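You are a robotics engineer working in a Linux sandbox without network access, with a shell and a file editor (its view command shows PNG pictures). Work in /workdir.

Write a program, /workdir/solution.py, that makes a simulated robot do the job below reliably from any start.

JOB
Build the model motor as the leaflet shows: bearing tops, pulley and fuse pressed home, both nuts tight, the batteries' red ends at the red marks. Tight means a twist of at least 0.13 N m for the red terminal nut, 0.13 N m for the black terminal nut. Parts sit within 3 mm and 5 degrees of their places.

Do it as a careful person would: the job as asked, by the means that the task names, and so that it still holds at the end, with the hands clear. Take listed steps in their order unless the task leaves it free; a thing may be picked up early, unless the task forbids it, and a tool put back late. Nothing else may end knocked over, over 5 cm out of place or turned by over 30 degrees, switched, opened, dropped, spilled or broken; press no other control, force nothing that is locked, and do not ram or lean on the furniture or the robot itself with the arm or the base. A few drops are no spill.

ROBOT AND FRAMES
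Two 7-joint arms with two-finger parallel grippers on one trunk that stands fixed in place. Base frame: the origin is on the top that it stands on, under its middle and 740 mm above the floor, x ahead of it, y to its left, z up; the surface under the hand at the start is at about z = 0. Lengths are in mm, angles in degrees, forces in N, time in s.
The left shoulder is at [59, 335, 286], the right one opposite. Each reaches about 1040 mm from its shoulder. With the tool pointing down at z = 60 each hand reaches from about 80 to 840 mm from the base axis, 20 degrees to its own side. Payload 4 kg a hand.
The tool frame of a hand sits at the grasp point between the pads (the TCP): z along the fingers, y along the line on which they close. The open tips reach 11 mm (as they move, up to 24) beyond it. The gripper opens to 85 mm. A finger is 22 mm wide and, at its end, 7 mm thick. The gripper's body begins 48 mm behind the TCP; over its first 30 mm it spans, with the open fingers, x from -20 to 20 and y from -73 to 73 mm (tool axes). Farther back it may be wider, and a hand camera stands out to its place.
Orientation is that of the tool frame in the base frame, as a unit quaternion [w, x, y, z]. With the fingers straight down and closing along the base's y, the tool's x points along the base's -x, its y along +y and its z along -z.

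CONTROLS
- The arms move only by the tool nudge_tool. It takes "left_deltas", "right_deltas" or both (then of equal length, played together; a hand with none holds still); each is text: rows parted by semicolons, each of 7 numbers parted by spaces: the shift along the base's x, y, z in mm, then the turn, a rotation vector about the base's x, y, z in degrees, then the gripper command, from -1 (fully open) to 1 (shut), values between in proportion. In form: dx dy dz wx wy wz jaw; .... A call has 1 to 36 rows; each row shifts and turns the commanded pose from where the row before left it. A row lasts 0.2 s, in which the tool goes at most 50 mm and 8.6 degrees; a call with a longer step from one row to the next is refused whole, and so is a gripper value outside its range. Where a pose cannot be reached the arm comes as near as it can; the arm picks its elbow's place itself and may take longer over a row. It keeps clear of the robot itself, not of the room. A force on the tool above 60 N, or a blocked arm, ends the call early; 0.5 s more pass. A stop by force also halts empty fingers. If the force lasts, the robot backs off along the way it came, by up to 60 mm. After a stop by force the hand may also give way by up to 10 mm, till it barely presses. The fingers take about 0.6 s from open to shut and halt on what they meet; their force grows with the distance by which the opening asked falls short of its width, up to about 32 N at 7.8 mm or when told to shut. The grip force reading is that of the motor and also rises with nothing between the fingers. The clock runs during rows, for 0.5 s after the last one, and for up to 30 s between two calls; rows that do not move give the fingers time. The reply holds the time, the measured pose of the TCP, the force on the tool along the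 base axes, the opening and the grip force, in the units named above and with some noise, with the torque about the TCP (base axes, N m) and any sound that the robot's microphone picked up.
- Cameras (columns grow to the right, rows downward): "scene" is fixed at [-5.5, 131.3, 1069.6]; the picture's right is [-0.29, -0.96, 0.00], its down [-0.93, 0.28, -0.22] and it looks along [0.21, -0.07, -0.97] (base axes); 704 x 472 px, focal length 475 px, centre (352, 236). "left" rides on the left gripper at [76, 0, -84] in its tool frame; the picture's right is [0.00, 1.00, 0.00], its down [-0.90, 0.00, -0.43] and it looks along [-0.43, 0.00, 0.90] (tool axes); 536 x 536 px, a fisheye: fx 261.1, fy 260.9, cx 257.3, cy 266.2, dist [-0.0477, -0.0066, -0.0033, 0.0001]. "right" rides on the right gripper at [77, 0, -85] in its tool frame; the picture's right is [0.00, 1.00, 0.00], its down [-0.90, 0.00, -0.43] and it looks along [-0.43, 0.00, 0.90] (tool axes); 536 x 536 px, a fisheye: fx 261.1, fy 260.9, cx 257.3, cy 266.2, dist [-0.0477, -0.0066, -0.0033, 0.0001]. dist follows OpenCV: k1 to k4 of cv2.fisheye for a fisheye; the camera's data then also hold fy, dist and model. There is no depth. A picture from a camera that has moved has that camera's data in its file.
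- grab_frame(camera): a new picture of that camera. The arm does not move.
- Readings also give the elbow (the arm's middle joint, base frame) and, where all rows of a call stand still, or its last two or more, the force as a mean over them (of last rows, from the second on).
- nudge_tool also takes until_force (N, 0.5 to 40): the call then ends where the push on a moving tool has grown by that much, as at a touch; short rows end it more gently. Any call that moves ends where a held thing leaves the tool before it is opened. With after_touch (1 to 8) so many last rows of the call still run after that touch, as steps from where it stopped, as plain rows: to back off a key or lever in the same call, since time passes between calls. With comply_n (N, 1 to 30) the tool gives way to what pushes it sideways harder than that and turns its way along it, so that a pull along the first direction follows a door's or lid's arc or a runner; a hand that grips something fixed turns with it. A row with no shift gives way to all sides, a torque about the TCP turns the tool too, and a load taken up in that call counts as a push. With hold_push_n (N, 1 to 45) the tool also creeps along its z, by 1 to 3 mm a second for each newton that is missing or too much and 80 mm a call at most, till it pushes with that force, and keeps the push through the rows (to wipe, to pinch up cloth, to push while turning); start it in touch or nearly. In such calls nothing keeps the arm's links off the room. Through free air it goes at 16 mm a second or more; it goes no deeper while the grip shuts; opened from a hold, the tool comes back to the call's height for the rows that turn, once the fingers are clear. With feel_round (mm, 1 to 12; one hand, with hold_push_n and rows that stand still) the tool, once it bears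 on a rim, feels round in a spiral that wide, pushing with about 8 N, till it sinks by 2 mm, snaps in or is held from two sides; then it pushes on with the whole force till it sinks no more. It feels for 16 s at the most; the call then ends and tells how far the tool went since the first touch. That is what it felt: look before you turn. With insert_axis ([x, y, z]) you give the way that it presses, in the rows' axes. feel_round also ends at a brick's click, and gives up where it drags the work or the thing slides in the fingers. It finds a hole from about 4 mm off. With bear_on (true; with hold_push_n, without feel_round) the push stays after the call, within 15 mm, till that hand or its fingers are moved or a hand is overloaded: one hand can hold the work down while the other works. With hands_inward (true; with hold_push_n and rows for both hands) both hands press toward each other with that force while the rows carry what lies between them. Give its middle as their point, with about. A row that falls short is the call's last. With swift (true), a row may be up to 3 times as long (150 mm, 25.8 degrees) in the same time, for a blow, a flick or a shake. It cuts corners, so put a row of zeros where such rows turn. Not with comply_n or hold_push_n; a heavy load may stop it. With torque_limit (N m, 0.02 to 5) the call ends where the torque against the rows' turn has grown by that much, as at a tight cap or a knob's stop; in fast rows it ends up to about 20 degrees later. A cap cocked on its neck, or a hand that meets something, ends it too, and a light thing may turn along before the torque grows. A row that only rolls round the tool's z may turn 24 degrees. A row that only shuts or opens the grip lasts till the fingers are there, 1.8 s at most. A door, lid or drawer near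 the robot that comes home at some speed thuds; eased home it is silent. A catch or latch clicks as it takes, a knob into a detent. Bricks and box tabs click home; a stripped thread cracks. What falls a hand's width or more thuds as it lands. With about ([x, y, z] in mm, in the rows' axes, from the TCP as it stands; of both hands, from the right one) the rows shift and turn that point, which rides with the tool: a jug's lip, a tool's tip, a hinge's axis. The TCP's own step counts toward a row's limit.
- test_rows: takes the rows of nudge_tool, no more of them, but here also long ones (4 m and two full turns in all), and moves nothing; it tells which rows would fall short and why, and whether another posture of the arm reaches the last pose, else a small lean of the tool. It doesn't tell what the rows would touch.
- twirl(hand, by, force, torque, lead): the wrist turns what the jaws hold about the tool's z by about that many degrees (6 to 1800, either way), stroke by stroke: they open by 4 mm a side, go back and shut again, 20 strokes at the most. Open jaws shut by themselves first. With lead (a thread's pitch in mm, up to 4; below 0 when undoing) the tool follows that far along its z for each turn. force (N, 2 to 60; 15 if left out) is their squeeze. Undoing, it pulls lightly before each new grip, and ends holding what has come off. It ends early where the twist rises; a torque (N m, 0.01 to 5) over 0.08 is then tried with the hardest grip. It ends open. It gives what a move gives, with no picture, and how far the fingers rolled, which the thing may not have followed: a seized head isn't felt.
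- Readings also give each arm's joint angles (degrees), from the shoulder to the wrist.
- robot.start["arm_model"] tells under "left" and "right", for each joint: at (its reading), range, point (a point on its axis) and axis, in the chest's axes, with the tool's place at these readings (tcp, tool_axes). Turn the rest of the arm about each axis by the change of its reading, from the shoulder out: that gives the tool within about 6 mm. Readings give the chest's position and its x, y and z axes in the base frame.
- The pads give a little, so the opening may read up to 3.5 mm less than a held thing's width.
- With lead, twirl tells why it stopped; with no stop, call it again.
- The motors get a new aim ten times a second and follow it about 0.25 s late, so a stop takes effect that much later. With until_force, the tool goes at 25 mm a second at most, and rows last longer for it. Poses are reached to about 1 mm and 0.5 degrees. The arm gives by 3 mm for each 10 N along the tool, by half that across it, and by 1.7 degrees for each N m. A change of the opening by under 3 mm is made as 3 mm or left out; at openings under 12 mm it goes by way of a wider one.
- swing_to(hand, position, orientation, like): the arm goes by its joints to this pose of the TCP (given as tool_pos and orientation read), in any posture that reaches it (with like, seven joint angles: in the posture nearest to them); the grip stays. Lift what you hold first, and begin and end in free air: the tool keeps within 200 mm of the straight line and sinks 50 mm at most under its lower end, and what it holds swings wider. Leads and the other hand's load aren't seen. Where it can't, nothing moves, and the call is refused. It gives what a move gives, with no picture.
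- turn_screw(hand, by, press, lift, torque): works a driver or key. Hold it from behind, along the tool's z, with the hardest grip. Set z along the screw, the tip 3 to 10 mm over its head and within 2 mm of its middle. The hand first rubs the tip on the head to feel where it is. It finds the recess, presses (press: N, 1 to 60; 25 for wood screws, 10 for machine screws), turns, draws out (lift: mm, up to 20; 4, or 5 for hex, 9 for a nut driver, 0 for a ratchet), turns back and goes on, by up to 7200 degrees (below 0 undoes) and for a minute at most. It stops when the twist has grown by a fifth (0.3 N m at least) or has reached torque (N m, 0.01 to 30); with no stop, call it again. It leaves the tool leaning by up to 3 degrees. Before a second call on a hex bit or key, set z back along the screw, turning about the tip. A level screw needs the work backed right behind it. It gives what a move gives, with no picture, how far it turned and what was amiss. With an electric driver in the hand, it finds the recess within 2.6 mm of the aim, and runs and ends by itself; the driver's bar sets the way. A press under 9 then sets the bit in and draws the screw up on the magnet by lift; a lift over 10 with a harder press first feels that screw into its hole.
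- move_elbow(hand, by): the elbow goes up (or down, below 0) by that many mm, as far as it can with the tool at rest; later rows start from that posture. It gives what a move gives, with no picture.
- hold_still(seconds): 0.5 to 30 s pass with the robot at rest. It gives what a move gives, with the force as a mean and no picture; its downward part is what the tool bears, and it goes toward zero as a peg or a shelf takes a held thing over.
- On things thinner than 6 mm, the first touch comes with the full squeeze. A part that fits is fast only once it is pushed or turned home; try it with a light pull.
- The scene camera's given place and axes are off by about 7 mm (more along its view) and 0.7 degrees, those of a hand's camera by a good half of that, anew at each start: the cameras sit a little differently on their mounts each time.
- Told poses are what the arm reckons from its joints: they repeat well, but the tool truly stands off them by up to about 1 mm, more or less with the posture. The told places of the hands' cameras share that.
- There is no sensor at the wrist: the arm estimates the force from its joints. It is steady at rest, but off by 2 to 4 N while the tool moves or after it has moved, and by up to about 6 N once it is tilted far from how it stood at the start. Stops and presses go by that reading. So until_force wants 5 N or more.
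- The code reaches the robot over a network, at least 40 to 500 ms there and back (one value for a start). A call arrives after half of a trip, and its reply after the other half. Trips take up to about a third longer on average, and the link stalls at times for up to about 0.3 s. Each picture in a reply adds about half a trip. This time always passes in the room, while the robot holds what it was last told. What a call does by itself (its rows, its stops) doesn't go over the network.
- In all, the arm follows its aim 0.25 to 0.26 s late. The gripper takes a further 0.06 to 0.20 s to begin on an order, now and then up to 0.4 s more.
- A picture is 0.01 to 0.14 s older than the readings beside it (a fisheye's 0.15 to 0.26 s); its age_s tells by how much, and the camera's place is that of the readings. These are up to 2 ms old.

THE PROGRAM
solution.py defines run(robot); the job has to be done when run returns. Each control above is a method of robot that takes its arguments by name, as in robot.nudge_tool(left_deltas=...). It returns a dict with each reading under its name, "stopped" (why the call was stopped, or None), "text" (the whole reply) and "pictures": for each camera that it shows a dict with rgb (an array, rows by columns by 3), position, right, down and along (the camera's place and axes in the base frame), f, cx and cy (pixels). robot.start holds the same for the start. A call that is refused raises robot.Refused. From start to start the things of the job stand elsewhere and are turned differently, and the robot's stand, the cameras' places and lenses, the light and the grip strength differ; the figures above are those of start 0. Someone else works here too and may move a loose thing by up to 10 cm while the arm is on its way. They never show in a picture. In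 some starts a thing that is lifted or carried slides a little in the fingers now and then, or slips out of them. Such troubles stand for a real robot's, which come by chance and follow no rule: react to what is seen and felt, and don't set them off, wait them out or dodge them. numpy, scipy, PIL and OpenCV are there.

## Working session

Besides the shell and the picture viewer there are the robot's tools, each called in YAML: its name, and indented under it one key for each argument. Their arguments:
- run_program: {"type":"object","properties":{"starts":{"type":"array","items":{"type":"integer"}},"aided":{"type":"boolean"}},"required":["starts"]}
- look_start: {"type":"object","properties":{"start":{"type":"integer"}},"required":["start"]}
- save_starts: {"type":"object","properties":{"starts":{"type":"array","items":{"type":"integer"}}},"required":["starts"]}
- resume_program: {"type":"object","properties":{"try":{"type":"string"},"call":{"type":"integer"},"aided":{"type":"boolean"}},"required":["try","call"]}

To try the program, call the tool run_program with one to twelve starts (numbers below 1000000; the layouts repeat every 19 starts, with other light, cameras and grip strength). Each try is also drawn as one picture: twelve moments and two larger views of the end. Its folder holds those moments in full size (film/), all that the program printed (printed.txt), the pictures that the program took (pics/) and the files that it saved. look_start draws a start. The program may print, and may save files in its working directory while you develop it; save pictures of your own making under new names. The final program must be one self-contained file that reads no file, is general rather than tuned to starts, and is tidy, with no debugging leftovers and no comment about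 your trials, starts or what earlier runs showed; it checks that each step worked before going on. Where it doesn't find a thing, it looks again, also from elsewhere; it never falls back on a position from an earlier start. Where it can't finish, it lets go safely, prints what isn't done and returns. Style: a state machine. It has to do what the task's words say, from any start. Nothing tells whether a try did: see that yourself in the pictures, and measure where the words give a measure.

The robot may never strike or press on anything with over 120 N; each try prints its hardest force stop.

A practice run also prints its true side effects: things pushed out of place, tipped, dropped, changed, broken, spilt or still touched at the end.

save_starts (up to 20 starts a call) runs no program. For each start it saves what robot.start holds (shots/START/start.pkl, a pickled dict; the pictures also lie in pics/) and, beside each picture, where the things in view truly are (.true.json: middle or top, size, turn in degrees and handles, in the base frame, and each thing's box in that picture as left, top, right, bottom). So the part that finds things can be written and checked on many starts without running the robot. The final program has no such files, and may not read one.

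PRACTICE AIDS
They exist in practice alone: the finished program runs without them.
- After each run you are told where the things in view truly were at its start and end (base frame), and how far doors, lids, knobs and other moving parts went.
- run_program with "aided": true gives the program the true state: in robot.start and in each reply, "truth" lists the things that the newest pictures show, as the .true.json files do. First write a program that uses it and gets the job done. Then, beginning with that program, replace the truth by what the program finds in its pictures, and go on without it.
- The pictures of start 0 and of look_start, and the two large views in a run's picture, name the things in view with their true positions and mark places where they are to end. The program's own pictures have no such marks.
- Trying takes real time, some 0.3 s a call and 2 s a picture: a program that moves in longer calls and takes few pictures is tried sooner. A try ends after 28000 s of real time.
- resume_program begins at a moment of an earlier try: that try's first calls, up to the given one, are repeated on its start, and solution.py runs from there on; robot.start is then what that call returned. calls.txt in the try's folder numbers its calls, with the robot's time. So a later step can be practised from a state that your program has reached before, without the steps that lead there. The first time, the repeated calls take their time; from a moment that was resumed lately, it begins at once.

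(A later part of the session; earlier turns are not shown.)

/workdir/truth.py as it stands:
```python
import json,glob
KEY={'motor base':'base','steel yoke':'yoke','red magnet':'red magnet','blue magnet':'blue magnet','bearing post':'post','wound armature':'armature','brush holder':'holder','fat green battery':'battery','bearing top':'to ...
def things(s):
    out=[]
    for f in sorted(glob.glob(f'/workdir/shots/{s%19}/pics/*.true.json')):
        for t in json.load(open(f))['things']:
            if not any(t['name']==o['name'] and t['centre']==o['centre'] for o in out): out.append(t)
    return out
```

```bash
cd /workdir && cp solution.py tmp/final_v8.py && cp -r src tmp/src_v8 && ls runs/057_start175 runs/057_start175/film | head -60; cat tmp/ps.py; cat src/e_kit.py | sed -n 100,217p; ls tmp/*.py
```

```text
runs/057_start175:
calls.txt
film
film.png
pics
printed.txt
solution.py

runs/057_start175/film:
00_0s.png
01_61s.png
02_125s.png
03_234s.png
04_375s.png
05_584s.png
06_894s.png
07_1135s.png
08_1404s.png
09_1782s.png
10_2229s.png
11_2655s.png
"""ps.py run x,y,z width(mm) from to : crops of the run's own pics around a point"""
import sys,glob,json,cv2,numpy as np
sys.path.insert(0,'/workdir'); import core
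run=sys.argv[1]; P=np.array(eval(sys.argv[2]),float); W=float(sys.argv[3]); a,b=int(sys.argv[4]),int(sys.argv[5]); cols=int(sys.argv[6]) if len(sys.argv)>6 else 6
S=1560//cols; tiles=[]
for f in sorted(glob.glob(f'/workdir/runs/{run}/pics/*.png'),key=lambda f:int(f.split('/')[-1].split('_')[0])):
    n=int(f.split('/')[-1].split('_')[0])
    if not a<=n<=b or 'scene' in f: continue
    p=json.load(open(f[:-3]+'json')); p['rgb']=cv2.imread(f)[:,:,::-1]; v=core.View(p,core.Lens())
    d=np.linalg.norm(P-v.eye)
    if d>330 or not v.in_picture(v.project(P[None]))[0]: continue
    z=core.unit(P-v.eye); x=core.unit(np.cross(v.camera[:3,1],z)); y=np.cross(z,x)
    g=np.linspace(-W/2,W/2,S); pts=P+g[None,:,None]*x+g[:,None,None]*y
    t=cv2.remap(cv2.imread(f),v.project(pts).astype(np.float32),None,cv2.INTER_CUBIC)
    cv2.putText(t,f.split('/')[-1][:-4],(3,14),0,0.5,(0,255,255),1); tiles.append(t)
while len(tiles)%cols: tiles.append(np.zeros((S,S,3),np.uint8))
cv2.imwrite('/workdir/tmp/a.png',np.vstack([np.hstack(tiles[i:i+cols]) for i in range(0,len(tiles),cols)])); print(len(tiles))
        return pose(np.array(position, float) - [*(rotation @ self.shape.middle)[:2], drop], rotation)


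def yoke_side(s):
    return ([Box((-19.8, 19.8), (35.5 * s, 38.2 * s), (0, 45), "steel"),
             Box((-17.8, 17.8), (22.5 * s, 33.5 * s), (3.2, 28.5), "dark")]
            + walls((0, 28 * s), (35.6, 11), 1.7, (3.2, 37.8), "dark"))


def magnet(name, colour):
    bounds = (-17, 17), (-5, 5), (0, 30)
    return Kind(name, colour, [Box(*bounds, colour)], [(axis, *bounds) for axis in (1, 0, 2)],
                [UPRIGHT, ON_EDGE, ON_FACE], FLIPS)


def nut(name, colour):
    return Kind(name, colour,
                [Cylinder(2, (0, 3.2), 6, colour), Cylinder(2, (3.2, 14.4), 9.3, colour),
                 disc((0, 0, 14.4), 2.6, EZ, "hole"), disc((0, 0, 0), 2.6, -EZ, "hole")],
                [(1, (0, 0), (-9.3, 9.3), (3.2, 14.4))],
                [UPRIGHT, ON_FACE, turn(EY, 45), turn(EY, 135), ON_HEAD], round_axis=EZ, spacing=1.0,
                stands=[UPRIGHT, ON_FACE])


def corner_grip(angle):
    """A grip across a diagonal of the fuse, to get it out of a narrow place."""
    basis = turn(EY, -angle)
    x, _, z = (np.array([(9.4 * np.sign(angle), 0, 12.2), (-7.3 * np.sign(angle), 0, -6.6)]) @ basis).T
    return 0, sorted(x), (-1.5, 1.5), (z.mean() - 0.5, z.mean() + 0.5), basis


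BASE = Kind(
    "base", "cream",
    [Box((-107.5, 107.5), (-74.5, 74.5), (0, PLATE), "cream", 8)]
    + walls((-24, AXIS_Y), (41, 78), 2.4, (PLATE, 18), "cream")
    + [wall for s in BOTH for wall in walls((62 * s, AXIS_Y), (10.8, 24.8), 2.7, (PLATE, 23), "cream")]
    + [wall for y in (62, -10) for wall in walls((32, y), (17, 17), 2.4, (PLATE, 18), "cream")]
    + [Cylinder(2, (PLATE, 67), 2.3, "metal", (32, y, 0)) for y in (62, -10)]
    + [wall for x in (-68, -6) for wall in walls((x, -52), (52.4, 28), 2.4, (PLATE, 22.6), "dark")]
    + [Box((x - 26.2, x + 26.2), (-66, -38), (PLATE, PLATE + 0.3), "dark") for x in (-68, -6)]
    + walls((56, -52), (15.6, 4.2), 2.5, (PLATE, 21.7), "dark")
    + [disc((52, 62, PLATE), 4.8, EZ, "red"), disc((52, -10, PLATE), 4.8, EZ, "dark")],
    [], [UPRIGHT], spacing=2.5)
YOKE = Kind("yoke", "steel", [Box((-19.8, 19.8), (-35.5, 35.5), (0, 3.2), "steel")] + yoke_side(1) + yoke_side(-1),
            [(1, (-20, 20), (-38.3, 38.3), (0, 45)), (1, (-19, 19), (20.8, 38.3), (3, 38)),
             (0, (-19.8, 19.8), (21, 38), (3, 38))],
            [UPRIGHT, ON_FACE, ON_EDGE, ON_HEAD], HALF_TURNS, spacing=1.8, stands=[UPRIGHT, ON_FACE])
RED_MAGNET, BLUE_MAGNET = magnet("red magnet", "red"), magnet("blue magnet", "blue")
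POST = Kind("bearing post", "blue",
            [Box((-5, 5), (-12, 12), (0, 9.2), "blue"), Box((-7, 7), (-16, 16), (9.2, 40.3), "blue")]
            + [Box((-7, 7), (3.2 * s, 16 * s), (40.3, 47), "blue") for s in BOTH]
            + [Cylinder(2, (47, 52.8), 2.1, "blue", (0, 10 * s, 0)) for s in BOTH],
            [(axis, (-7, 7), (-16, 16), (9.2, 47)) for axis in (0, 1)],
            [UPRIGHT, ON_FACE, ON_EDGE], HALF_TURNS)
ARMATURE = Kind("armature", "copper",
                [Cylinder(0, (-47, 110), 2.8, "metal"), Cylinder(0, (-18, 18), 18.9, "core"),
                 Cylinder(0, (-22, 22), 13.5, "copper"), Cylinder(0, (22, 46.2), 3.9, "sleeve"),
                 Cylinder(0, (46.2, 66.2), 7.9, "copper"), Cylinder(0, (-28, -25), 6, "white"),
                 Cylinder(0, (73.5, 76.5), 6, "white"), Cylinder(0, (94.5, 96.5), 5, "metal")],
                [(1, (46.2, 66.2), (-7.9, 7.9), (0, 0))],
                [UPRIGHT, turn(EY, 8)], round_axis=EX, spacing=1.5)
TOP = Kind("bearing top", "white",
           [Box((-6.5, 6.5), (-16.3, 16.3), (0, 12), "white", 4.7)]
           + [disc((0, 10 * s, 6 + 6 * t), 2.25, t * EZ, "hole") for s in BOTH for t in BOTH],
           [(1, (-2, 2), (-16.3, 16.3), (0, 12)), (0, (-6.5, 6.5), (-11, 11), (0, 12))],
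           [UPRIGHT, ON_FACE], FLIPS, spacing=1.0, rigour=1.35)
PULLEY = Kind("pulley", "orange",
              [Cylinder(2, (0, 3.5), 16, "orange"), Cylinder(2, (3.5, 9.7), 13, "orange"),
               Cylinder(2, (9.7, 13.2), 16, "orange"), disc((0, 0, 13.2), 3.4, EZ, "hole"),
               disc((0, 0, 0), 3.4, -EZ, "hole")],
              [(1, (0, 0), (-16, 16), (0, 13.2))], [UPRIGHT, ON_FACE], [UPRIGHT, ON_HEAD], EZ,
              stands=[ON_FACE])
HOLDER = Kind("brush holder", "brown",
              walls((0, 0), (5.8, 5.8), 5.1, (0, 48), "brown")
              + [Box((-4, 4), (8, 19.8), (39.5, 47.3), "brass"), Box((-3, 3), (19.8, 27), (40.5, 46.6), "dark")],
              [(0, (-8, 8), (-8, 8), (0, 48)), (1, (-8, 8), (-8, 8), (0, 38))],
              [UPRIGHT, ON_FACE, ON_FACE.T, ON_EDGE, turn(EX, -65), ON_HEAD], stands=[UPRIGHT, ON_FACE])
RED_NUT, BLACK_NUT = nut("red nut", "red"), nut("black nut", "dark")
FUSE = Kind("fuse", "yellow",
            [Box((-9.4, 9.4), (-3, 3), (0, 12.2), "yellow"), Box((-7.3, 7.3), (-1.5, 1.5), (-6.6, 0), "metal")],
            [(axis, (-9.4, 9.4), (-3, 3), (0, 12.2), UPRIGHT, 2.5 * axis) for axis in (0, 1)]
            + [(2, (-7.3, 7.3), (-2, 2), (-6.6, 12.2))] + [corner_grip(s * a) for a in (30, 48, 66) for s in BOTH],
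            [ON_EDGE, UPRIGHT, ON_HEAD, ON_FACE], HALF_TURNS, spacing=0.8, stands=[UPRIGHT, ON_EDGE])
BATTERY = Kind("battery", "green",
               [Cylinder(0, (-23.4, 11.3), 12.9, "green"), Cylinder(0, (11.3, 23.4), 12.9, "red"),
                Cylinder(0, (23.4, 25.8), 2.5, "metal")],
               [(1, (-23, 23), (-13, 13), (0, 0))], [UPRIGHT, ON_FACE.T], round_axis=EX, spacing=1.5)

# From the commutator's rear end to the outer face of a pulley that is home.
HUB_SPAN = 63.9

# The two stands that hold the armature in its tray, in the frame of the armature lying on them.
STANDS = Shape([Box((x - 4, x + 4), (-15, 15), (-24, 5), "dark") for x in (-36, 86)])

# seat: the part's frame on the base; depth: how far it slides in, along way; host: the step whose
# part takes it; finish: what is still to be done once it is there; drop: how far short of its
# seat it is let go.
Step = namedtuple("Step", "name kind seat depth host finish way drop", defaults=(None, None, -EZ, 0.0))

STEPS = [
    Step("yoke", YOKE, pose((-24, AXIS_Y, PLATE)), 4.0),
    Step("red magnet", RED_MAGNET, pose((-24, AXIS_Y + 28, 42.7)), 9.3, "yoke"),
    Step("blue magnet", BLUE_MAGNET, pose((-24, AXIS_Y - 28, 42.7)), 9.3, "yoke"),
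    Step("rear post", POST, pose((-62, AXIS_Y, 14.3)), 9.0),
    Step("front post", POST, pose((62, AXIS_Y, 14.3)), 9.0),
    Step("armature", ARMATURE, pose((-24.2, AXIS_Y, AXIS_Z)), 6.5),
    Step("rear bearing top", TOP, pose((-62, AXIS_Y, 61.5)), 6.0, "rear post", "press"),
    Step("front bearing top", TOP, pose((62, AXIS_Y, 61.5)), 6.0, "front post", "press"),
    Step("pulley", PULLEY, pose((72.5, AXIS_Y, AXIS_Z), ON_FACE), 13.0, "armature", "pinch", -EX, 1.5),
    Step("red side brush holder", HOLDER, pose((32, 62, PLATE), turn(EZ, 180)), 53.0),
    Step("black side brush holder", HOLDER, pose((32, -10, PLATE)), 53.0),
    Step("red nut", RED_NUT, pose((32, 62, 62)), 5.0, None, "tighten"),
    Step("black nut", BLACK_NUT, pose((32, -10, 62)), 5.0, None, "tighten"),
    Step("fuse", FUSE, pose((56, -52, 21.7)), 6.6, None, "press"),
    Step("rear battery", BATTERY, pose((-68.6, -52, 27.2)), 8.4, drop=2.0),
    Step("front battery", BATTERY, pose((-6.6, -52, 27.2)), 8.4, drop=2.0),
]
STEP = {step.name: step for step in STEPS}
tmp/an1.py
tmp/an2.py
tmp/basefit.py
tmp/c134.py
tmp/c134b.py
tmp/cal.py
tmp/cal0.py
tmp/calls.py
tmp/chain.py
tmp/ck.py
tmp/ck2.py
tmp/ck3.py
tmp/col.py
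tmp/colp.py
tmp/d_view_old.py
tmp/det.py
tmp/drops.py
tmp/e1.py
tmp/e10.py
tmp/e11.py
tmp/e12.py
tmp/e13.py
tmp/e14.py
tmp/e15.py
tmp/e16.py
tmp/e2.py
tmp/e3.py
tmp/e4.py
tmp/e5.py
tmp/e6.py
tmp/e7.py
tmp/e8.py
tmp/e9.py
tmp/ed.py
tmp/exp_fuse.py
tmp/f129.py
tmp/fb.py
tmp/ffalse.py
tmp/fflip.py
tmp/fflip2.py
tmp/fhead.py
tmp/final_v1.py
tmp/final_v8.py
tmp/fset.py
tmp/ft.py
tmp/ft2.py
tmp/ftone.py
tmp/fu.py
tmp/fz.py
tmp/fz2.py
tmp/g1.py
tmp/g2.py
tmp/h146.py
tmp/hold.py
tmp/hold2.py
tmp/hold3.py
tmp/j.py
tmp/k1.py
tmp/lint.py
tmp/lk.py
tmp/mast.py
tmp/mast2.py
tmp/n149.py
tmp/n155.py
tmp/n155b.py
tmp/n155c.py
tmp/n155d.py
tmp/n156.py
tmp/odd.py
tmp/oh.py
tmp/partfit.py
tmp/partfit2.py
tmp/pf.py
tmp/ph.py
tmp/pin.py
tmp/plan.py
tmp/plugs.py
tmp/plugs2.py
tmp/pr.py
tmp/prep.py
tmp/ps.py
tmp/pul.py
tmp/q1.py
tmp/q2.py
tmp/r86.py
tmp/ref.py
tmp/ref2.py
tmp/ref3.py
tmp/ref4.py
tmp/rej.py
tmp/replan.py
tmp/rival.py
tmp/room.py
tmp/rot.py
tmp/s1.py
tmp/sc.py
tmp/scan.py
tmp/slips.py
tmp/st.py
tmp/sw.py
tmp/sw2.py
tmp/sw3.py
tmp/sw4.py
tmp/sweep.py
tmp/t1.py
tmp/t85.py
tmp/td.py
tmp/tone.py
tmp/tone2.py
tmp/tops.py
tmp/vs.py
tmp/wall.py
tmp/wall2.py
tmp/wb.py
tmp/x.py
tmp/y116.py
tmp/y116b.py
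tmp/y116c.py
tmp/y91.py
tmp/z1.py
tmp/zb.py
tmp/zerr.py
tmp/zerr2.py
tmp/zoom.py
tmp/zw.py
```

View /workdir/runs/057_start175/film.png

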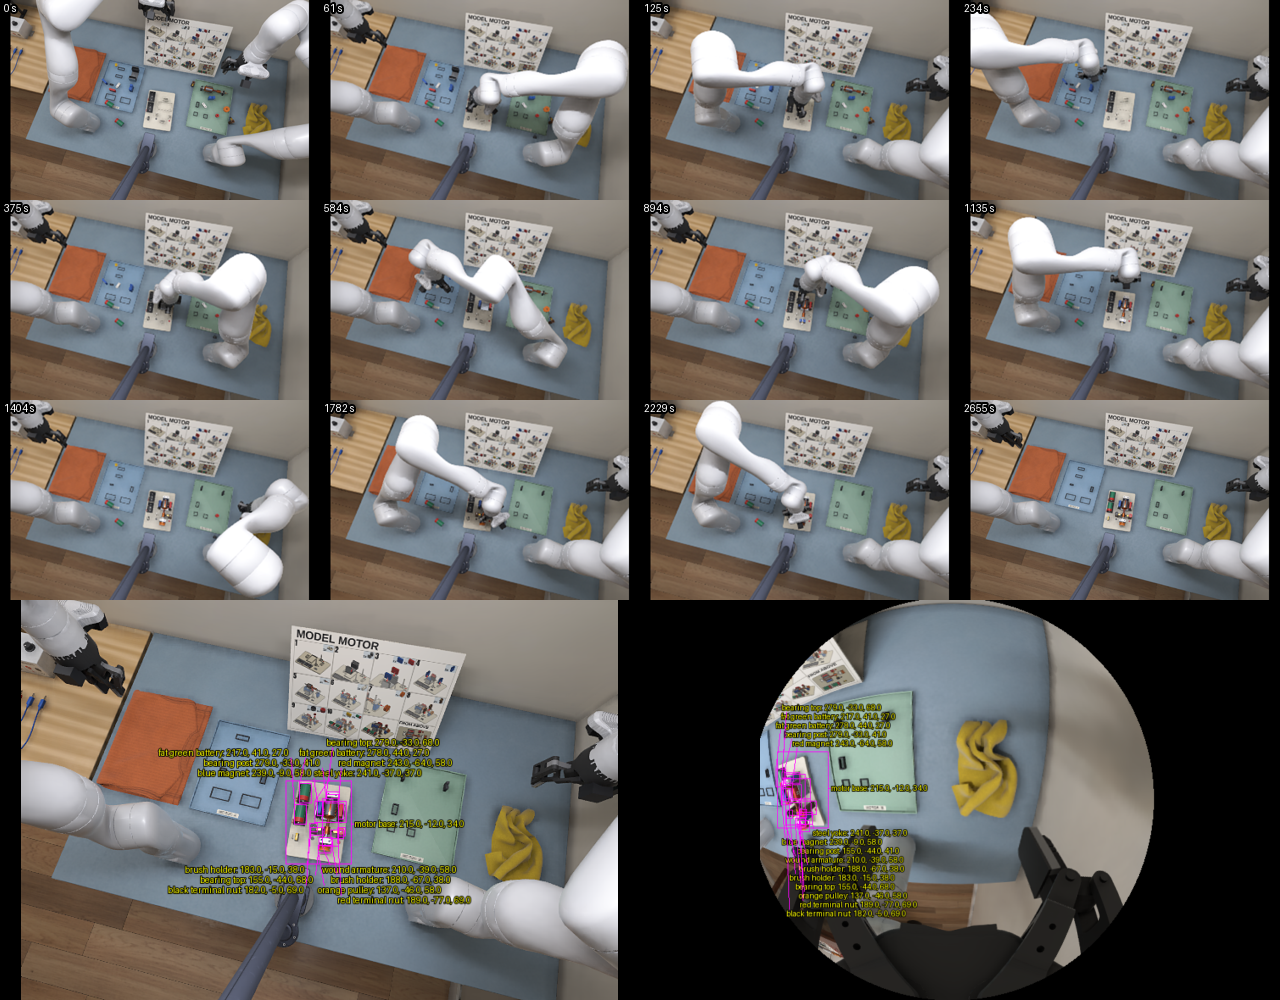

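```bash
cd /workdir && cat > tmp/ends57.txt <<'EOF'
175: motor base middle [215.0, -12.0, 34.0], turned -175.0 degrees; steel yoke middle [241.0, -37.0, 37.0], turned 5.0 degrees; red magnet middle [243.0, -64.0, 58.0], turned 5.0 degrees; blue magnet middle [239.0, -9.0, 58.0], turned 4.0 degrees; bearing post middle [155.0, -44.0, 41.0], turned -175.0 degrees; bearing post middle [279.0, -33.0, 41.0], turned 5.0 degrees; wound armature middle [210.0, -39.0, 58.0], turned -174.0 degrees; brush holder middle [188.0, -67.0, 38.0], turned -175.0 degrees; brush holder middle [183.0, -15.0, 38.0], turned 5.0 degrees; fat green battery middle [278.0, 44.0, 27.0], turned -175.0 degrees; fat green battery middle [217.0, 41.0, 27.0], turned -176.0 degrees; bearing top middle [279.0, -33.0, 68.0], turned 5.0 degrees; bearing top middle [155.0, -44.0, 68.0], turned 4.0 degrees; orange pulley middle [137.0, -46.0, 58.0], turned -85.0 degrees; red terminal nut middle [189.0, -77.0, 69.0], turned 68.0 degrees; black terminal nut middle [182.0, -5.0, 69.0], turned -110.0 degrees
176: motor base middle [281.0, 57.0, 34.0], turned -180.0 degrees; steel yoke middle [305.0, 30.0, 37.0], turned -180.0 degrees; red magnet middle [305.0, 2.0, 58.0], turned -180.0 degrees; blue magnet middle [304.0, 58.0, 58.0], turned -180.0 degrees; bearing post middle [219.0, 30.0, 41.0], turned -180.0 degrees; bearing post middle [343.0, 31.0, 41.0], turned -180.0 degrees; wound armature middle [273.0, 30.0, 58.0], turned 171.0 degrees; brush holder middle [249.0, 4.0, 38.0], turned 178.0 degrees; brush holder middle [248.0, 57.0, 38.0], turned -2.0 degrees; fat green battery middle [286.0, 110.0, 27.0], turned -180.0 degrees; fat green battery middle [346.0, 107.0, 27.0], turned -180.0 degrees; bearing top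 middle [343.0, 31.0, 68.0], turned 0.0 degrees; bearing top middle [219.0, 30.0, 68.0], turned 0.0 degrees; orange pulley middle [201.0, 30.0, 58.0], turned -90.0 degrees; red terminal nut middle [249.0, -5.0, 69.0], turned -2.0 degrees; black terminal nut middle [249.0, 67.0, 69.0], turned -60.0 degrees
177: motor base middle [219.0, -5.0, 34.0], turned -30.0 degrees; steel yoke middle [211.0, 30.0, 37.0], turned 150.0 degrees; red magnet middle [225.0, 54.0, 58.0], turned 150.0 degrees; blue magnet middle [197.0, 5.0, 58.0], turned 151.0 degrees; bearing post middle [178.0, 49.0, 41.0], turned -30.0 degrees; bearing post middle [285.0, -13.0, 41.0], turned -30.0 degrees; wound armature middle [238.0, 14.0, 58.0], turned -36.0 degrees; brush holder middle [246.0, -21.0, 38.0], turned 149.0 degrees; brush holder middle [272.0, 25.0, 38.0], turned -30.0 degrees; fat green battery middle [134.0, -17.0, 27.0], turned -30.0 degrees; fat green battery middle [187.0, -49.0, 27.0], turned -30.0 degrees; bearing top middle [178.0, 49.0, 68.0], turned 150.0 degrees; bearing top middle [285.0, -13.0, 68.0], turned 150.0 degrees; orange pulley middle [301.0, -22.0, 58.0], turned -120.0 degrees; red terminal nut middle [277.0, 33.0, 69.0], turned -36.0 degrees; black terminal nut middle [241.0, -29.0, 69.0], turned -81.0 degrees
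178: motor base middle [281.0, -92.0, 34.0], turned 172.0 degrees; steel yoke middle [302.0, -121.0, 37.0], turned 172.0 degrees; red magnet middle [298.0, -149.0, 58.0], turned 172.0 degrees; blue magnet middle [306.0, -94.0, 58.0], turned 172.0 degrees; bearing post middle [339.0, -127.0, 41.0], turned 172.0 degrees; bearing post middle [216.0, -109.0, 41.0], turned 172.0 degrees; wound armature middle [271.0, -117.0, 58.0], turned 171.0 degrees; brush holder middle [242.0, -139.0, 38.0], turned 170.0 degrees; brush holder middle [250.0, -87.0, 38.0], turned -8.0 degrees; fat green battery middle [294.0, -40.0, 27.0], turned 171.0 degrees; fat green battery middle [356.0, -51.0, 27.0], turned 171.0 degrees; bearing top middle [216.0, -109.0, 68.0], turned 172.0 degrees; bearing top middle [339.0, -127.0, 68.0], turned -8.0 degrees; orange pulley middle [200.0, -106.0, 58.0], turned -98.0 degrees; red terminal nut middle [241.0, -149.0, 69.0], turned -176.0 degrees; black terminal nut middle [251.0, -78.0, 69.0], turned -146.0 degrees
179: motor base middle [302.0, -130.0, 34.0], turned -10.0 degrees; steel yoke middle [283.0, -101.0, 37.0], turned 170.0 degrees; red magnet middle [288.0, -73.0, 58.0], turned -11.0 degrees; blue magnet middle [278.0, -128.0, 58.0], turned 169.0 degrees; bearing post middle [246.0, -94.0, 41.0], turned 170.0 degrees; bearing post middle [368.0, -116.0, 41.0], turned 170.0 degrees; wound armature middle [314.0, -106.0, 58.0], turned -12.0 degrees; brush holder middle [343.0, -85.0, 38.0], turned -11.0 degrees; brush holder middle [334.0, -136.0, 38.0], turned 170.0 degrees; fat green battery middle [228.0, -169.0, 27.0], turned -10.0 degrees; fat green battery middle [287.0, -182.0, 27.0], turned -10.0 degrees; bearing top middle [246.0,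 -94.0, 68.0], turned 169.0 degrees; bearing top middle [368.0, -116.0, 68.0], turned -10.0 degrees; orange pulley middle [385.0, -119.0, 58.0], turned -100.0 degrees; red terminal nut middle [345.0, -75.0, 69.0], turned -177.0 degrees; black terminal nut middle [332.0, -146.0, 69.0], turned 142.0 degrees
180: motor base middle [326.0, 13.0, 34.0], turned -100.0 degrees; steel yoke middle [356.0, 32.0, 37.0], turned 80.0 degrees; red magnet middle [383.0, 28.0, 58.0], turned 81.0 degrees; blue magnet middle [328.0, 37.0, 58.0], turned 80.0 degrees; bearing post middle [362.0, 70.0, 41.0], turned -100.0 degrees; bearing post middle [341.0, -52.0, 41.0], turned 80.0 degrees; wound armature middle [350.0, 2.0, 58.0], turned -104.0 degrees; brush holder middle [372.0, -27.0, 38.0], turned -102.0 degrees; brush holder middle [320.0, -18.0, 38.0], turned 81.0 degrees; fat green battery middle [275.0, 26.0, 27.0], turned -99.0 degrees; fat green battery middle [288.0, 89.0, 27.0], turned -100.0 degrees; bearing top middle [362.0, 70.0, 68.0], turned -100.0 degrees; bearing top middle [341.0, -52.0, 68.0], turned -100.0 degrees; orange pulley middle [338.0, -69.0, 58.0], turned -10.0 degrees; red terminal nut middle [382.0, -29.0, 69.0], turned 124.0 degrees; black terminal nut middle [311.0, -17.0, 69.0], turned 146.0 degrees
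181: motor base middle [328.0, 42.0, 34.0], turned -101.0 degrees; steel yoke middle [358.0, 61.0, 37.0], turned -101.0 degrees; red magnet middle [385.0, 55.0, 58.0], turned -101.0 degrees; blue magnet middle [331.0, 66.0, 58.0], turned 79.0 degrees; bearing post middle [341.0, -24.0, 41.0], turned 79.0 degrees; wound armature middle [352.0, 31.0, 58.0], turned -103.0 degrees; brush holder middle [321.0, 11.0, 38.0], turned 79.0 degrees; brush holder middle [373.0, 1.0, 38.0], turned -104.0 degrees; fat green battery middle [278.0, 59.0, 27.0], turned -101.0 degrees; fat green battery middle [291.0, 119.0, 27.0], turned -101.0 degrees; bearing top middle [365.0, 98.0, 68.0], turned -101.0 degrees; bearing top middle [341.0, -24.0, 68.0], turned -101.0 degrees; orange pulley middle [338.0, -40.0, 58.0], turned 169.0 degrees; red terminal nut middle [382.0, -1.0, 69.0], turned -71.0 degrees; black terminal nut middle [312.0, 13.0, 69.0], turned 161.0 degrees; yellow fuse middle [266.0, -3.0, 25.0], turned 79.0 degrees
182: motor base middle [223.0, -17.0, 34.0], turned -62.0 degrees; steel yoke middle [235.0, 17.0, 37.0], turned 118.0 degrees; red magnet middle [259.0, 30.0, 58.0], turned 118.0 degrees; blue magnet middle [210.0, 3.0, 58.0], turned 119.0 degrees; bearing post middle [275.0, -59.0, 41.0], turned -62.0 degrees; bearing post middle [216.0, 50.0, 41.0], turned 118.0 degrees; wound armature middle [249.0, -11.0, 58.0], turned -61.0 degrees; brush holder middle [238.0, -46.0, 38.0], turned 118.0 degrees; brush holder middle [284.0, -20.0, 38.0], turned -62.0 degrees; fat green battery middle [144.0, 17.0, 27.0], turned -61.0 degrees; fat green battery middle [176.0, -36.0, 27.0], turned -62.0 degrees; bearing top middle [216.0, 50.0, 68.0], turned -62.0 degrees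; bearing top middle [275.0, -59.0, 68.0], turned 118.0 degrees; orange pulley middle [283.0, -75.0, 58.0], turned -152.0 degrees; red terminal nut middle [293.0, -16.0, 69.0], turned -26.0 degrees; black terminal nut middle [229.0, -50.0, 69.0], turned -180.0 degrees
183: motor base middle [280.0, 61.0, 34.0], turned 14.0 degrees; steel yoke middle [250.0, 80.0, 37.0], turned -166.0 degrees; red magnet middle [244.0, 107.0, 58.0], turned 14.0 degrees; blue magnet middle [257.0, 53.0, 58.0], turned -166.0 degrees; bearing post middle [334.0, 101.0, 41.0], turned 14.0 degrees; bearing post middle [213.0, 71.0, 41.0], turned 14.0 degrees; wound armature middle [281.0, 88.0, 58.0], turned 4.0 degrees; brush holder middle [311.0, 68.0, 38.0], turned -166.0 degrees; brush holder middle [298.0, 120.0, 38.0], turned 14.0 degrees; fat green battery middle [225.0, -6.0, 27.0], turned 14.0 degrees; fat green battery middle [288.0, 9.0, 27.0], turned 14.0 degrees; bearing top middle [213.0, 71.0, 68.0], turned -166.0 degrees; bearing top middle [334.0, 101.0, 68.0], turned 14.0 degrees; orange pulley middle [351.0, 105.0, 58.0], turned 104.0 degrees; red terminal nut middle [296.0, 129.0, 69.0], turned -95.0 degrees; black terminal nut middle [313.0, 59.0, 69.0], turned -111.0 degrees
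184: motor base middle [280.0, -88.0, 34.0], turned -89.0 degrees; steel yoke middle [305.0, -63.0, 37.0], turned 91.0 degrees; red magnet middle [333.0, -63.0, 58.0], turned 91.0 degrees; blue magnet middle [277.0, -64.0, 58.0], turned 91.0 degrees; bearing post middle [304.0, -26.0, 41.0], turned -89.0 degrees; bearing post middle [307.0, -149.0, 41.0], turned -89.0 degrees; wound armature middle [305.0, -94.0, 58.0], turned -91.0 degrees; brush holder middle [332.0, -119.0, 38.0], turned -89.0 degrees; brush holder middle [280.0, -120.0, 38.0], turned 91.0 degrees; fat green battery middle [228.0, -83.0, 27.0], turned -88.0 degrees; fat green battery middle [227.0, -21.0, 27.0], turned -89.0 degrees; bearing top middle [304.0, -26.0, 68.0], turned -88.0 degrees; bearing top middle [307.0, -149.0, 68.0], turned -89.0 degrees; orange pulley middle [307.0, -167.0, 58.0], turned -179.0 degrees; red terminal nut middle [342.0, -119.0, 69.0], turned 31.0 degrees; black terminal nut middle [270.0, -120.0, 69.0], turned -24.0 degrees
EOF
cat > tmp/ends.py <<'EOF'
import re,sys,numpy as np
def parse(path):
    out={}
    for l in open(path):
        s,r=l.split(':',1)
        out[int(s)]=[(n.strip(),np.array(eval(p)),float(t)) for n,p,t in re.findall(r'([a-z ]+) middle (\[.*?\]), turned (-?[\d.]+)',r)]
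    return out
if __name__=='__main__':
  rows={}
  for s,th in parse(sys.argv[1]).items():
    _,b,y=th[0]; c,sn=np.cos(np.radians(y)),np.sin(np.radians(y)); R=np.array([[c,sn,0],[-sn,c,0],[0,0,1]])
    for n,p,t in th[1:]:
        q=R@(p-b*(1,1,0)); k=n
        if n in('bearing post','bearing top'): k+=' F' if q[0]>0 else ' R'
        if n=='brush holder': k+=' red' if q[1]>26 else ' black'
        if 'battery' in n: k+=' F' if q[0]>-37 else ' R'
        rows.setdefault(k,[]).append(f"{q[0]:6.1f},{q[1]:5.1f},{q[2]:2.0f},{(t-y+180)%360-180:4.0f}")
  for k,v in rows.items(): print(f"{k:22s}",' |'.join(v))
EOF
python tmp/ends.py tmp/ends57.txt; head -5 runs/057_start175/calls.txt; grep -c . runs/057_start175/calls.txt; grep -i -n "twirl" runs/057_start175/calls.txt | cut -c1-260; grep -i -n "snap\|sound\|heard" runs/057_start175/calls.txt | cut -c1-260
```

```text
steel yoke              -23.7, 27.2,37,-180 | -24.0, 27.0,37,   0 | -24.4, 26.3,37,-180 | -24.8, 25.8,37,   0 | -23.7, 25.3,37,-180 | -23.9, 26.2,37,-180 | -24.4, 25.8,37,   0 | -24.4, 26.6,37,-180 | -24.5, 25.7,37,-180 | -24.6, 25.4,37,-180
red magnet              -23.4, 54.2,58,-180 | -24.0, 55.0,58,   0 | -24.3, 54.1,58,-180 | -24.8, 54.1,58,   0 | -23.7, 53.7,58,  -1 | -24.7, 53.5,58,-179 | -23.6, 53.5,58,   0 | -24.6, 53.9,58,-180 | -23.8, 53.3,58,   0 | -24.1, 53.4,58,-180
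blue magnet             -24.2, -0.9,58, 179 | -23.0, -1.0,58,   0 | -24.1, -2.3,58,-179 | -25.0, -1.5,58,   0 | -24.0, -2.2,58, 179 | -24.0, -2.2,58,-180 | -24.1, -1.6,58,-180 | -23.8, -2.1,58,-179 | -24.3, -2.2,58,-180 | -24.0, -2.6,58,-180
bearing post F           62.6, 26.6,41,   0 |  62.0, 27.0,41,   0 |  61.2, 26.1,41,   0 |  62.0, 25.9,41,   0 |  62.6, 25.2,41,-180 |  61.4, 26.1,41,-180 |  62.3, 25.4,41,-180 |  61.5, 26.2,41,   0 |  62.1, 25.7,41,   0 |  61.5, 25.9,41,   0
bearing post R          -61.9, 26.5,41,-180 | -62.0, 26.0,41,   0 | -62.5, 26.3,41,   0 | -62.3, 26.6,41,   0 | -61.4, 25.7,41,-180 | -62.4, 25.6,41,   0 | -62.4, 25.3,41,-180 | -62.6, 25.9,41,   0 | -61.6, 25.1,41,   0
wound armature            7.3, 26.5,58,   1 |   8.0, 27.0,58,  -9 |   7.0, 26.0,58,  -6 |   6.4, 26.1,58,  -1 |   7.7, 25.7,58,  -2 |   6.7, 25.5,58,  -4 |   6.2, 25.7,58,  -2 |   6.9, 25.8,58,   1 |   7.5, 26.0,58, -10 |   6.4, 24.9,58,  -2
brush holder red         31.7, 52.4,38,   0 |  32.0, 53.0,38,  -2 |  30.9, 52.5,38,   0 |  32.1, 52.0,38,  -2 |  32.6, 51.4,38,  -1 |  31.4, 52.2,38,  -2 |  31.7, 52.0,38,  -3 |  31.3, 52.5,38,   0 |  31.7, 52.9,38,   0 |  31.9, 51.5,38,   0
brush holder black       32.1,  0.2,38,-180 |  33.0, -0.0,38, 178 |  31.4, -0.4,38, 179 |  31.4, -0.6,38,-180 |  32.6, -0.4,38,-180 |  31.6, -0.5,38,-179 |  31.8, -1.0,38,-180 |  32.6, -0.4,38,-180 |  31.8, -0.7,38,-180 |  32.0, -0.6,38,-180
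fat green battery R     -67.6,-50.3,27,   0 | -65.0,-50.0,27,   0 | -67.6,-52.9,27,   0 | -68.6,-51.0,27,  -1 | -66.1,-51.3,27,   0 | -68.2,-50.6,27,   0 | -68.5,-51.0,27,   0 | -67.1,-53.8,27,   1 | -69.6,-51.7,27,   0 | -67.9,-51.8,27,   0
fat green battery F      -6.6,-52.6,27,  -1 |  -5.0,-53.0,27,   0 |  -5.7,-54.1,27,   0 |  -5.6,-53.3,27,  -1 |  -5.7,-53.8,27,   0 |  -3.9,-52.5,27,   1 |  -7.1,-52.3,27,   0 |  -5.3,-50.4,27,   0 |  -4.8,-52.4,27,   0 |  -5.9,-51.9,27,   1
bearing top R           -61.9, 26.5,68,-180 | -62.0, 26.0,68,-180 | -62.5, 26.3,68,-180 | -62.3, 26.6,68,-180 | -61.4, 25.7,68, 179 | -62.4, 25.6,68,   0 | -62.0, 25.6,68,   0 | -62.4, 25.3,68,   0 | -62.6, 25.9,68,-180 | -61.6, 25.1,68,   1
bearing top F            62.6, 26.6,68, 179 |  62.0, 27.0,68,-180 |  61.2, 26.1,68,-180 |  62.0, 25.9,68,   0 |  62.6, 25.2,68,   0 |  61.4, 26.1,68,   0 |  62.3, 25.4,68,   0 |  61.5, 26.2,68,-180 |  62.1, 25.7,68,   0 |  61.5, 25.9,68,   0
orange pulley            80.7, 27.1,58,  90 |  80.0, 27.0,58,  90 |  79.5, 26.3,58, -90 |  78.3, 25.1,58,  90 |  79.8, 25.2,58, -90 |  78.7, 26.1,58,  90 |  78.6, 25.5,58, -90 |  79.4, 25.7,58, -90 |  79.5, 25.5,58,  90 |  79.5, 25.6,58, -90
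red terminal nut         31.6, 62.5,69,-117 |  32.0, 62.0,69, 178 |  31.2, 61.9,69,  -6 |  31.7, 62.0,69,  12 |  32.8, 61.6,69,-167 |  31.6, 62.4,69,-136 |  31.9, 61.2,69,  30 |  32.0, 62.3,69,  36 |  32.0, 62.1,69,-109 |  32.1, 61.4,69, 120
black terminal nut       32.3, -9.8,69,  65 |  32.0,-10.0,69, 120 |  31.1, -9.8,69, -51 |  31.7, -9.7,69,  42 |  32.3,-10.5,69, 152 |  32.1, -9.6,69,-114 |  31.5,-10.2,69, -98 |  32.0,-10.2,69,-118 |  31.5, -9.9,69,-125 |  31.8,-10.6,69,  65
yellow fuse              56.0,-52.3,25,-180
1 7.0 s swing_to
2 10.6 s swing_to
3 11.8 s hold_still
4 12.0 s grab_frame
5 19.8 s swing_to
1125
784:784 1612.5 s twirl
802:802 1706.9 s twirl
803:803 1782.0 s twirl
804:804 1792.9 s twirl
915:915 2067.1 s twirl
932:932 2154.9 s twirl
933:933 2228.8 s twirl
934:934 2241.5 s twirl
935:935 2252.7 s twirl
```

```bash
cd /workdir && ls shots | head -3; f=$(ls shots/*/pics/*scene*.true.json shots/*/*.true.json 2>/dev/null | head -1); echo $f; head -c 900 $f; echo; ls runs/057_start176/pics | tail -24; cat off.py; grep -h "check rear battery\|check front battery" runs/05[256]*/log.txt | awk '{print $(NF-2),$(NF-1),$NF}' | tr '\n' ';' | head -c 3500
```

```text
0
1
10
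shots/0/pics/000_scene.true.json
{"time_s": 0.0, "things": [{"name": "motor base", "centre": [277.0, 32.0, 34.0], "size": [216.0, 150.0, 67.0], "yaw": -24.0, "tilt": 0, "foot_top_z": [0.0, 67.0], "box": [321, 173, 396, 270]}, {"name": "steel yoke", "centre": [440.0, 236.0, 28.0], "size": [40.0, 77.0, 45.0], "yaw": 170.0, "tilt": 0, "foot_top_z": [5.0, 50.0], "box": [237, 165, 274, 191]}, {"name": "red magnet", "centre": [365.0, 330.0, 20.0], "size": [34.0, 10.0, 30.0], "yaw": -158.0, "tilt": 0, "foot_top_z": [5.0, 35.0], "box": [217, 211, 232, 228]}, {"name": "blue magnet", "centre": [319.0, 303.0, 20.0], "size": [34.0, 10.0, 30.0], "yaw": -94.0, "tilt": 0, "foot_top_z": [5.0, 35.0], "box": [232, 230, 250, 240]}, {"name": "bearing post", "centre": [404.0, 378.0, 31.0], "size": [14.0, 32.0, 53.0], "yaw": 50.0, "tilt": 0, "foot_top_z": [5.0, 58.0], "box": [190, 199, 207, 218]}, {"name": "bearing post", "centre": [384.0, -
921_left.json
921_left.png
926_left.json
926_left.png
929_left.json
929_left.png
938_left.json
938_left.png
941_left.json
941_left.png
946_left.json
946_left.png
961_left.json
961_left.png
964_left.json
964_left.png
970_right.json
970_right.png
980_left.json
980_left.png
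985_left.json
985_left.png
995_left.json
995_left.png
"""offline helpers"""
import sys,glob,pickle,time,os; sys.path.insert(0,'/workdir')
from core import *
import core
from dev import records
from truth import things,KEY
RUNS=[os.path.basename(d) for d in sorted(glob.glob('/workdir/runs/009_*')+glob.glob('/workdir/runs/010_*'))]
KINDS={'yoke':YOKE,'red magnet':RED_MAGNET,'blue magnet':BLUE_MAGNET,'post':POST,'armature':ARMATURE,'holder':HOLDER,'battery':BATTERY,'top':TOP,'pulley':PULLEY,'red nut':RED_NUT,'black nut':BLACK_NUT}
def recs(run):
    f=open(f'/workdir/runs/{run}/rec.pkl','rb'); out=[]
    while True:
        try: out.append(pickle.load(f))
        except (EOFError,pickle.UnpicklingError): return out
def views(run,with_start=False):
    R=recs(run); st=R[0][2]; lens={n:Lens() for n in ('left','right','scene')}; out=[]; last=st
    mount={n:inverse(tool_pose(st,n))@camera_pose(st['pictures'][n]) for n in ('left','right')}
    for i,(name,k,r) in enumerate(R):
        if not isinstance(r,dict): continue
        if 'left_gripper_width' in r: last=r
        if name=='start' and not with_start: continue
        for cam,p in (r.get('pictures') or {}).items():
            if cam=='scene': v=View(p,lens[cam])
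            else: v=View(p,lens[cam],[(hand_shape(round(last[cam+'_gripper_width'])),camera_pose(p)@inverse(mount[cam]),1.0)])
            v.name=cam; v.call=i; out.append(v)
    return out
def true_frame(t):
    if t['name']=='motor base': return pose((*t['centre'][:2],0),turn(EZ,t['yaw']))
    k=KINDS[KEY[t['name']]]; R=turn(EZ,t['yaw'])
    return pose(np.array(t['centre'])-R@k.shape.middle,R)
def save(n,im): cv2.imwrite(n,np.ascontiguousarray(np.clip(im,0,255).astype(np.uint8)[:,:,::-1]))
def crop(v,items,centre,w=60,n=240):
    """zoomed picture round a point with outlines of (shape,frame) items"""
    c=v.project(np.array(centre,float)); half=w/2*v.focal[0]/np.linalg.norm(np.array(centre)-v.eye); s=n/2/half
    M=np.array([[s,0,n/2-s*c[0]],[0,s,n/2-s*c[1]]]); im=cv2.warpAffine(v.image,M,(n,n),flags=cv2.INTER_CUBIC).clip(0,255).astype(np.uint8)
    for j,(shape,frame) in enumerate(items):
        p=Contour(shape,frame,v).point
        if len(p):
            for q in (v.project(apply(frame,p))-c)*s+n/2: cv2.circle(im,(int(q[0]*16),int(q[1]*16)),10,[(255,0,255),(0,255,255),(255,255,0)][j%3],-1,cv2.LINE_AA,4)
    return im
def sheet(ims,cols):
    ims=list(ims); ims+=[np.zeros_like(ims[0])]*(-len(ims)%cols)
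    return np.vstack([np.hstack(ims[i:i+cols]) for i in range(0,len(ims),cols)])
def label(im,t):
    im=np.ascontiguousarray(im); cv2.putText(im,t,(3,12),0,0.4,(0,0,0),3); cv2.putText(im,t,(3,12),0,0.4,(255,255,0),1); return im
def cviews(run):
    HE=pickle.load(open('/workdir/tmp/he.pkl','rb')); V=[v for v in views(run,True) if v.name!='scene']
    for v in V: v.lens.correction=HE[run,v.name]
    return V,HE[run,'left','base']
R10=[r for r in RUNS if r.startswith('010')]
import json
def pviews(run,widths={}):
    """views from the runner's own pics, by picture number"""
    lens={n:Lens() for n in ('left','right')}; out={}
    st=pickle.load(open(sorted(glob.glob('/workdir/shots/*/start.pkl'))[0],'rb'))
    for f in glob.glob(f'/workdir/runs/{run}/pics/*.png'):
        n,cam=os.path.basename(f)[:-4].split('_')
        if cam=='scene': continue
        p=json.load(open(f[:-3]+'json')); p['rgb']=cv2.imread(f)[:,:,::-1]
        mount=inverse(tool_pose(st,cam))@camera_pose(st['pictures'][cam])
        v=View(p,lens[cam],[(hand_shape(widths.get(int(n),85)),camera_pose(p)@inverse(mount),1.0)]); v.name=cam; v.n=int(n); out[int(n)]=v
    return dict(sorted(out.items()))
[-0.1 -0.1 -0.1];-0.5 -0. ];0.3 -0. ];-0.5 -0. ];[-0.2 -0.6 0.1];-1.5 3. ];-1.3 0. ];-0.7 -0. ];-1.2 -0. ];[-0.8 -0.3 -0.1];[-1. -0.7 -0.7];[-0.5 -0.4 -0.1];[-1.1 -0.9 -0.2];0.1 -0.2 -0.1];-0.3 0. ];[-0.1 0. -0.1];-0.5 0. ];0.3 -0. ];[-0.6 -1.2 -0.1];[-1.1 0.4 -0.1];-1.2 -0. ];-0.7 -0. ];1.3 -0. ];-0.5 -0. ];1.5 -0. ];0.4 -0. ];[-0.6 1.4 -0.6];0.5 -0. ];[-0.8 1.7 -0.1];0.4 -0. ];[-0.2 1.4 -1.4];1. 0.5 -0.1];[-0.4 1.1 -0.1];0.2 -0.1 -0.1];0.1 -1.3 1.5];0. -0. ];-0.7 -0. ];[-0.1 0.2 -0.2];1.5 0. ];0.3 0.4 -0.1];1.5 0. ];[-0.2 0.8 -0.1];-0.9 -0. ];0.8 -0. ];-1. 0. ];-0.4 0. ];-1. -0. ];-0.3 0. ];-0.7 0. ];0.1 0.1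 -0.1];-1. -0. ];0.4 -0.1 -0.1];[-0.6 -1.1 -0.1];0.3 -0. ];1.1 -0. ];[-0.1 0.3 -0.1];[-1.1 1.4 -0.2];1.9 0.5 -1.4];0.7 -0.6 -0.1];1.5 0.6 -0.1];0.6 -0.7 -0.1];[-0.1 1.5 -0.1];-1.4 -0. ];[-0. 0.1 -0.1];-1.2 -0. ];[-0.9 -0.4 -0.1];[-1.3 1. -0.6];0.8 0. ];0.6 -0. ];0.9 0.2 -1.2];0.2 0. ];0.4 -0. ];1.2 0. ];[-0.3 0.1 -0.1];-1.2 -0. ];0.2 -0. ];-0.9 0. ];-0.3 -1. ];[-0.2 1.1 -0.1];-0.3 -0. ];[-0.4 0.7 -0.1];0.3 -0. ];1.2 0. ];2. 0.5 -0.1];0.1 1.4 -0.1];[-0. -0.8 -0.1];-0.6 -1. ];[-0.3 -0.9 -0.1];-0.7 -0. ];-0.3 -0. ];[-0.2 -1.2 -0.1];0.1 -0.4 -0.1];-1.3 0. ];[-0.1 -0.1 -0.1];0.9 -1. 0.1];[-0.3 -0.2 -0.2];0.7 -0.7 -0.1];
```

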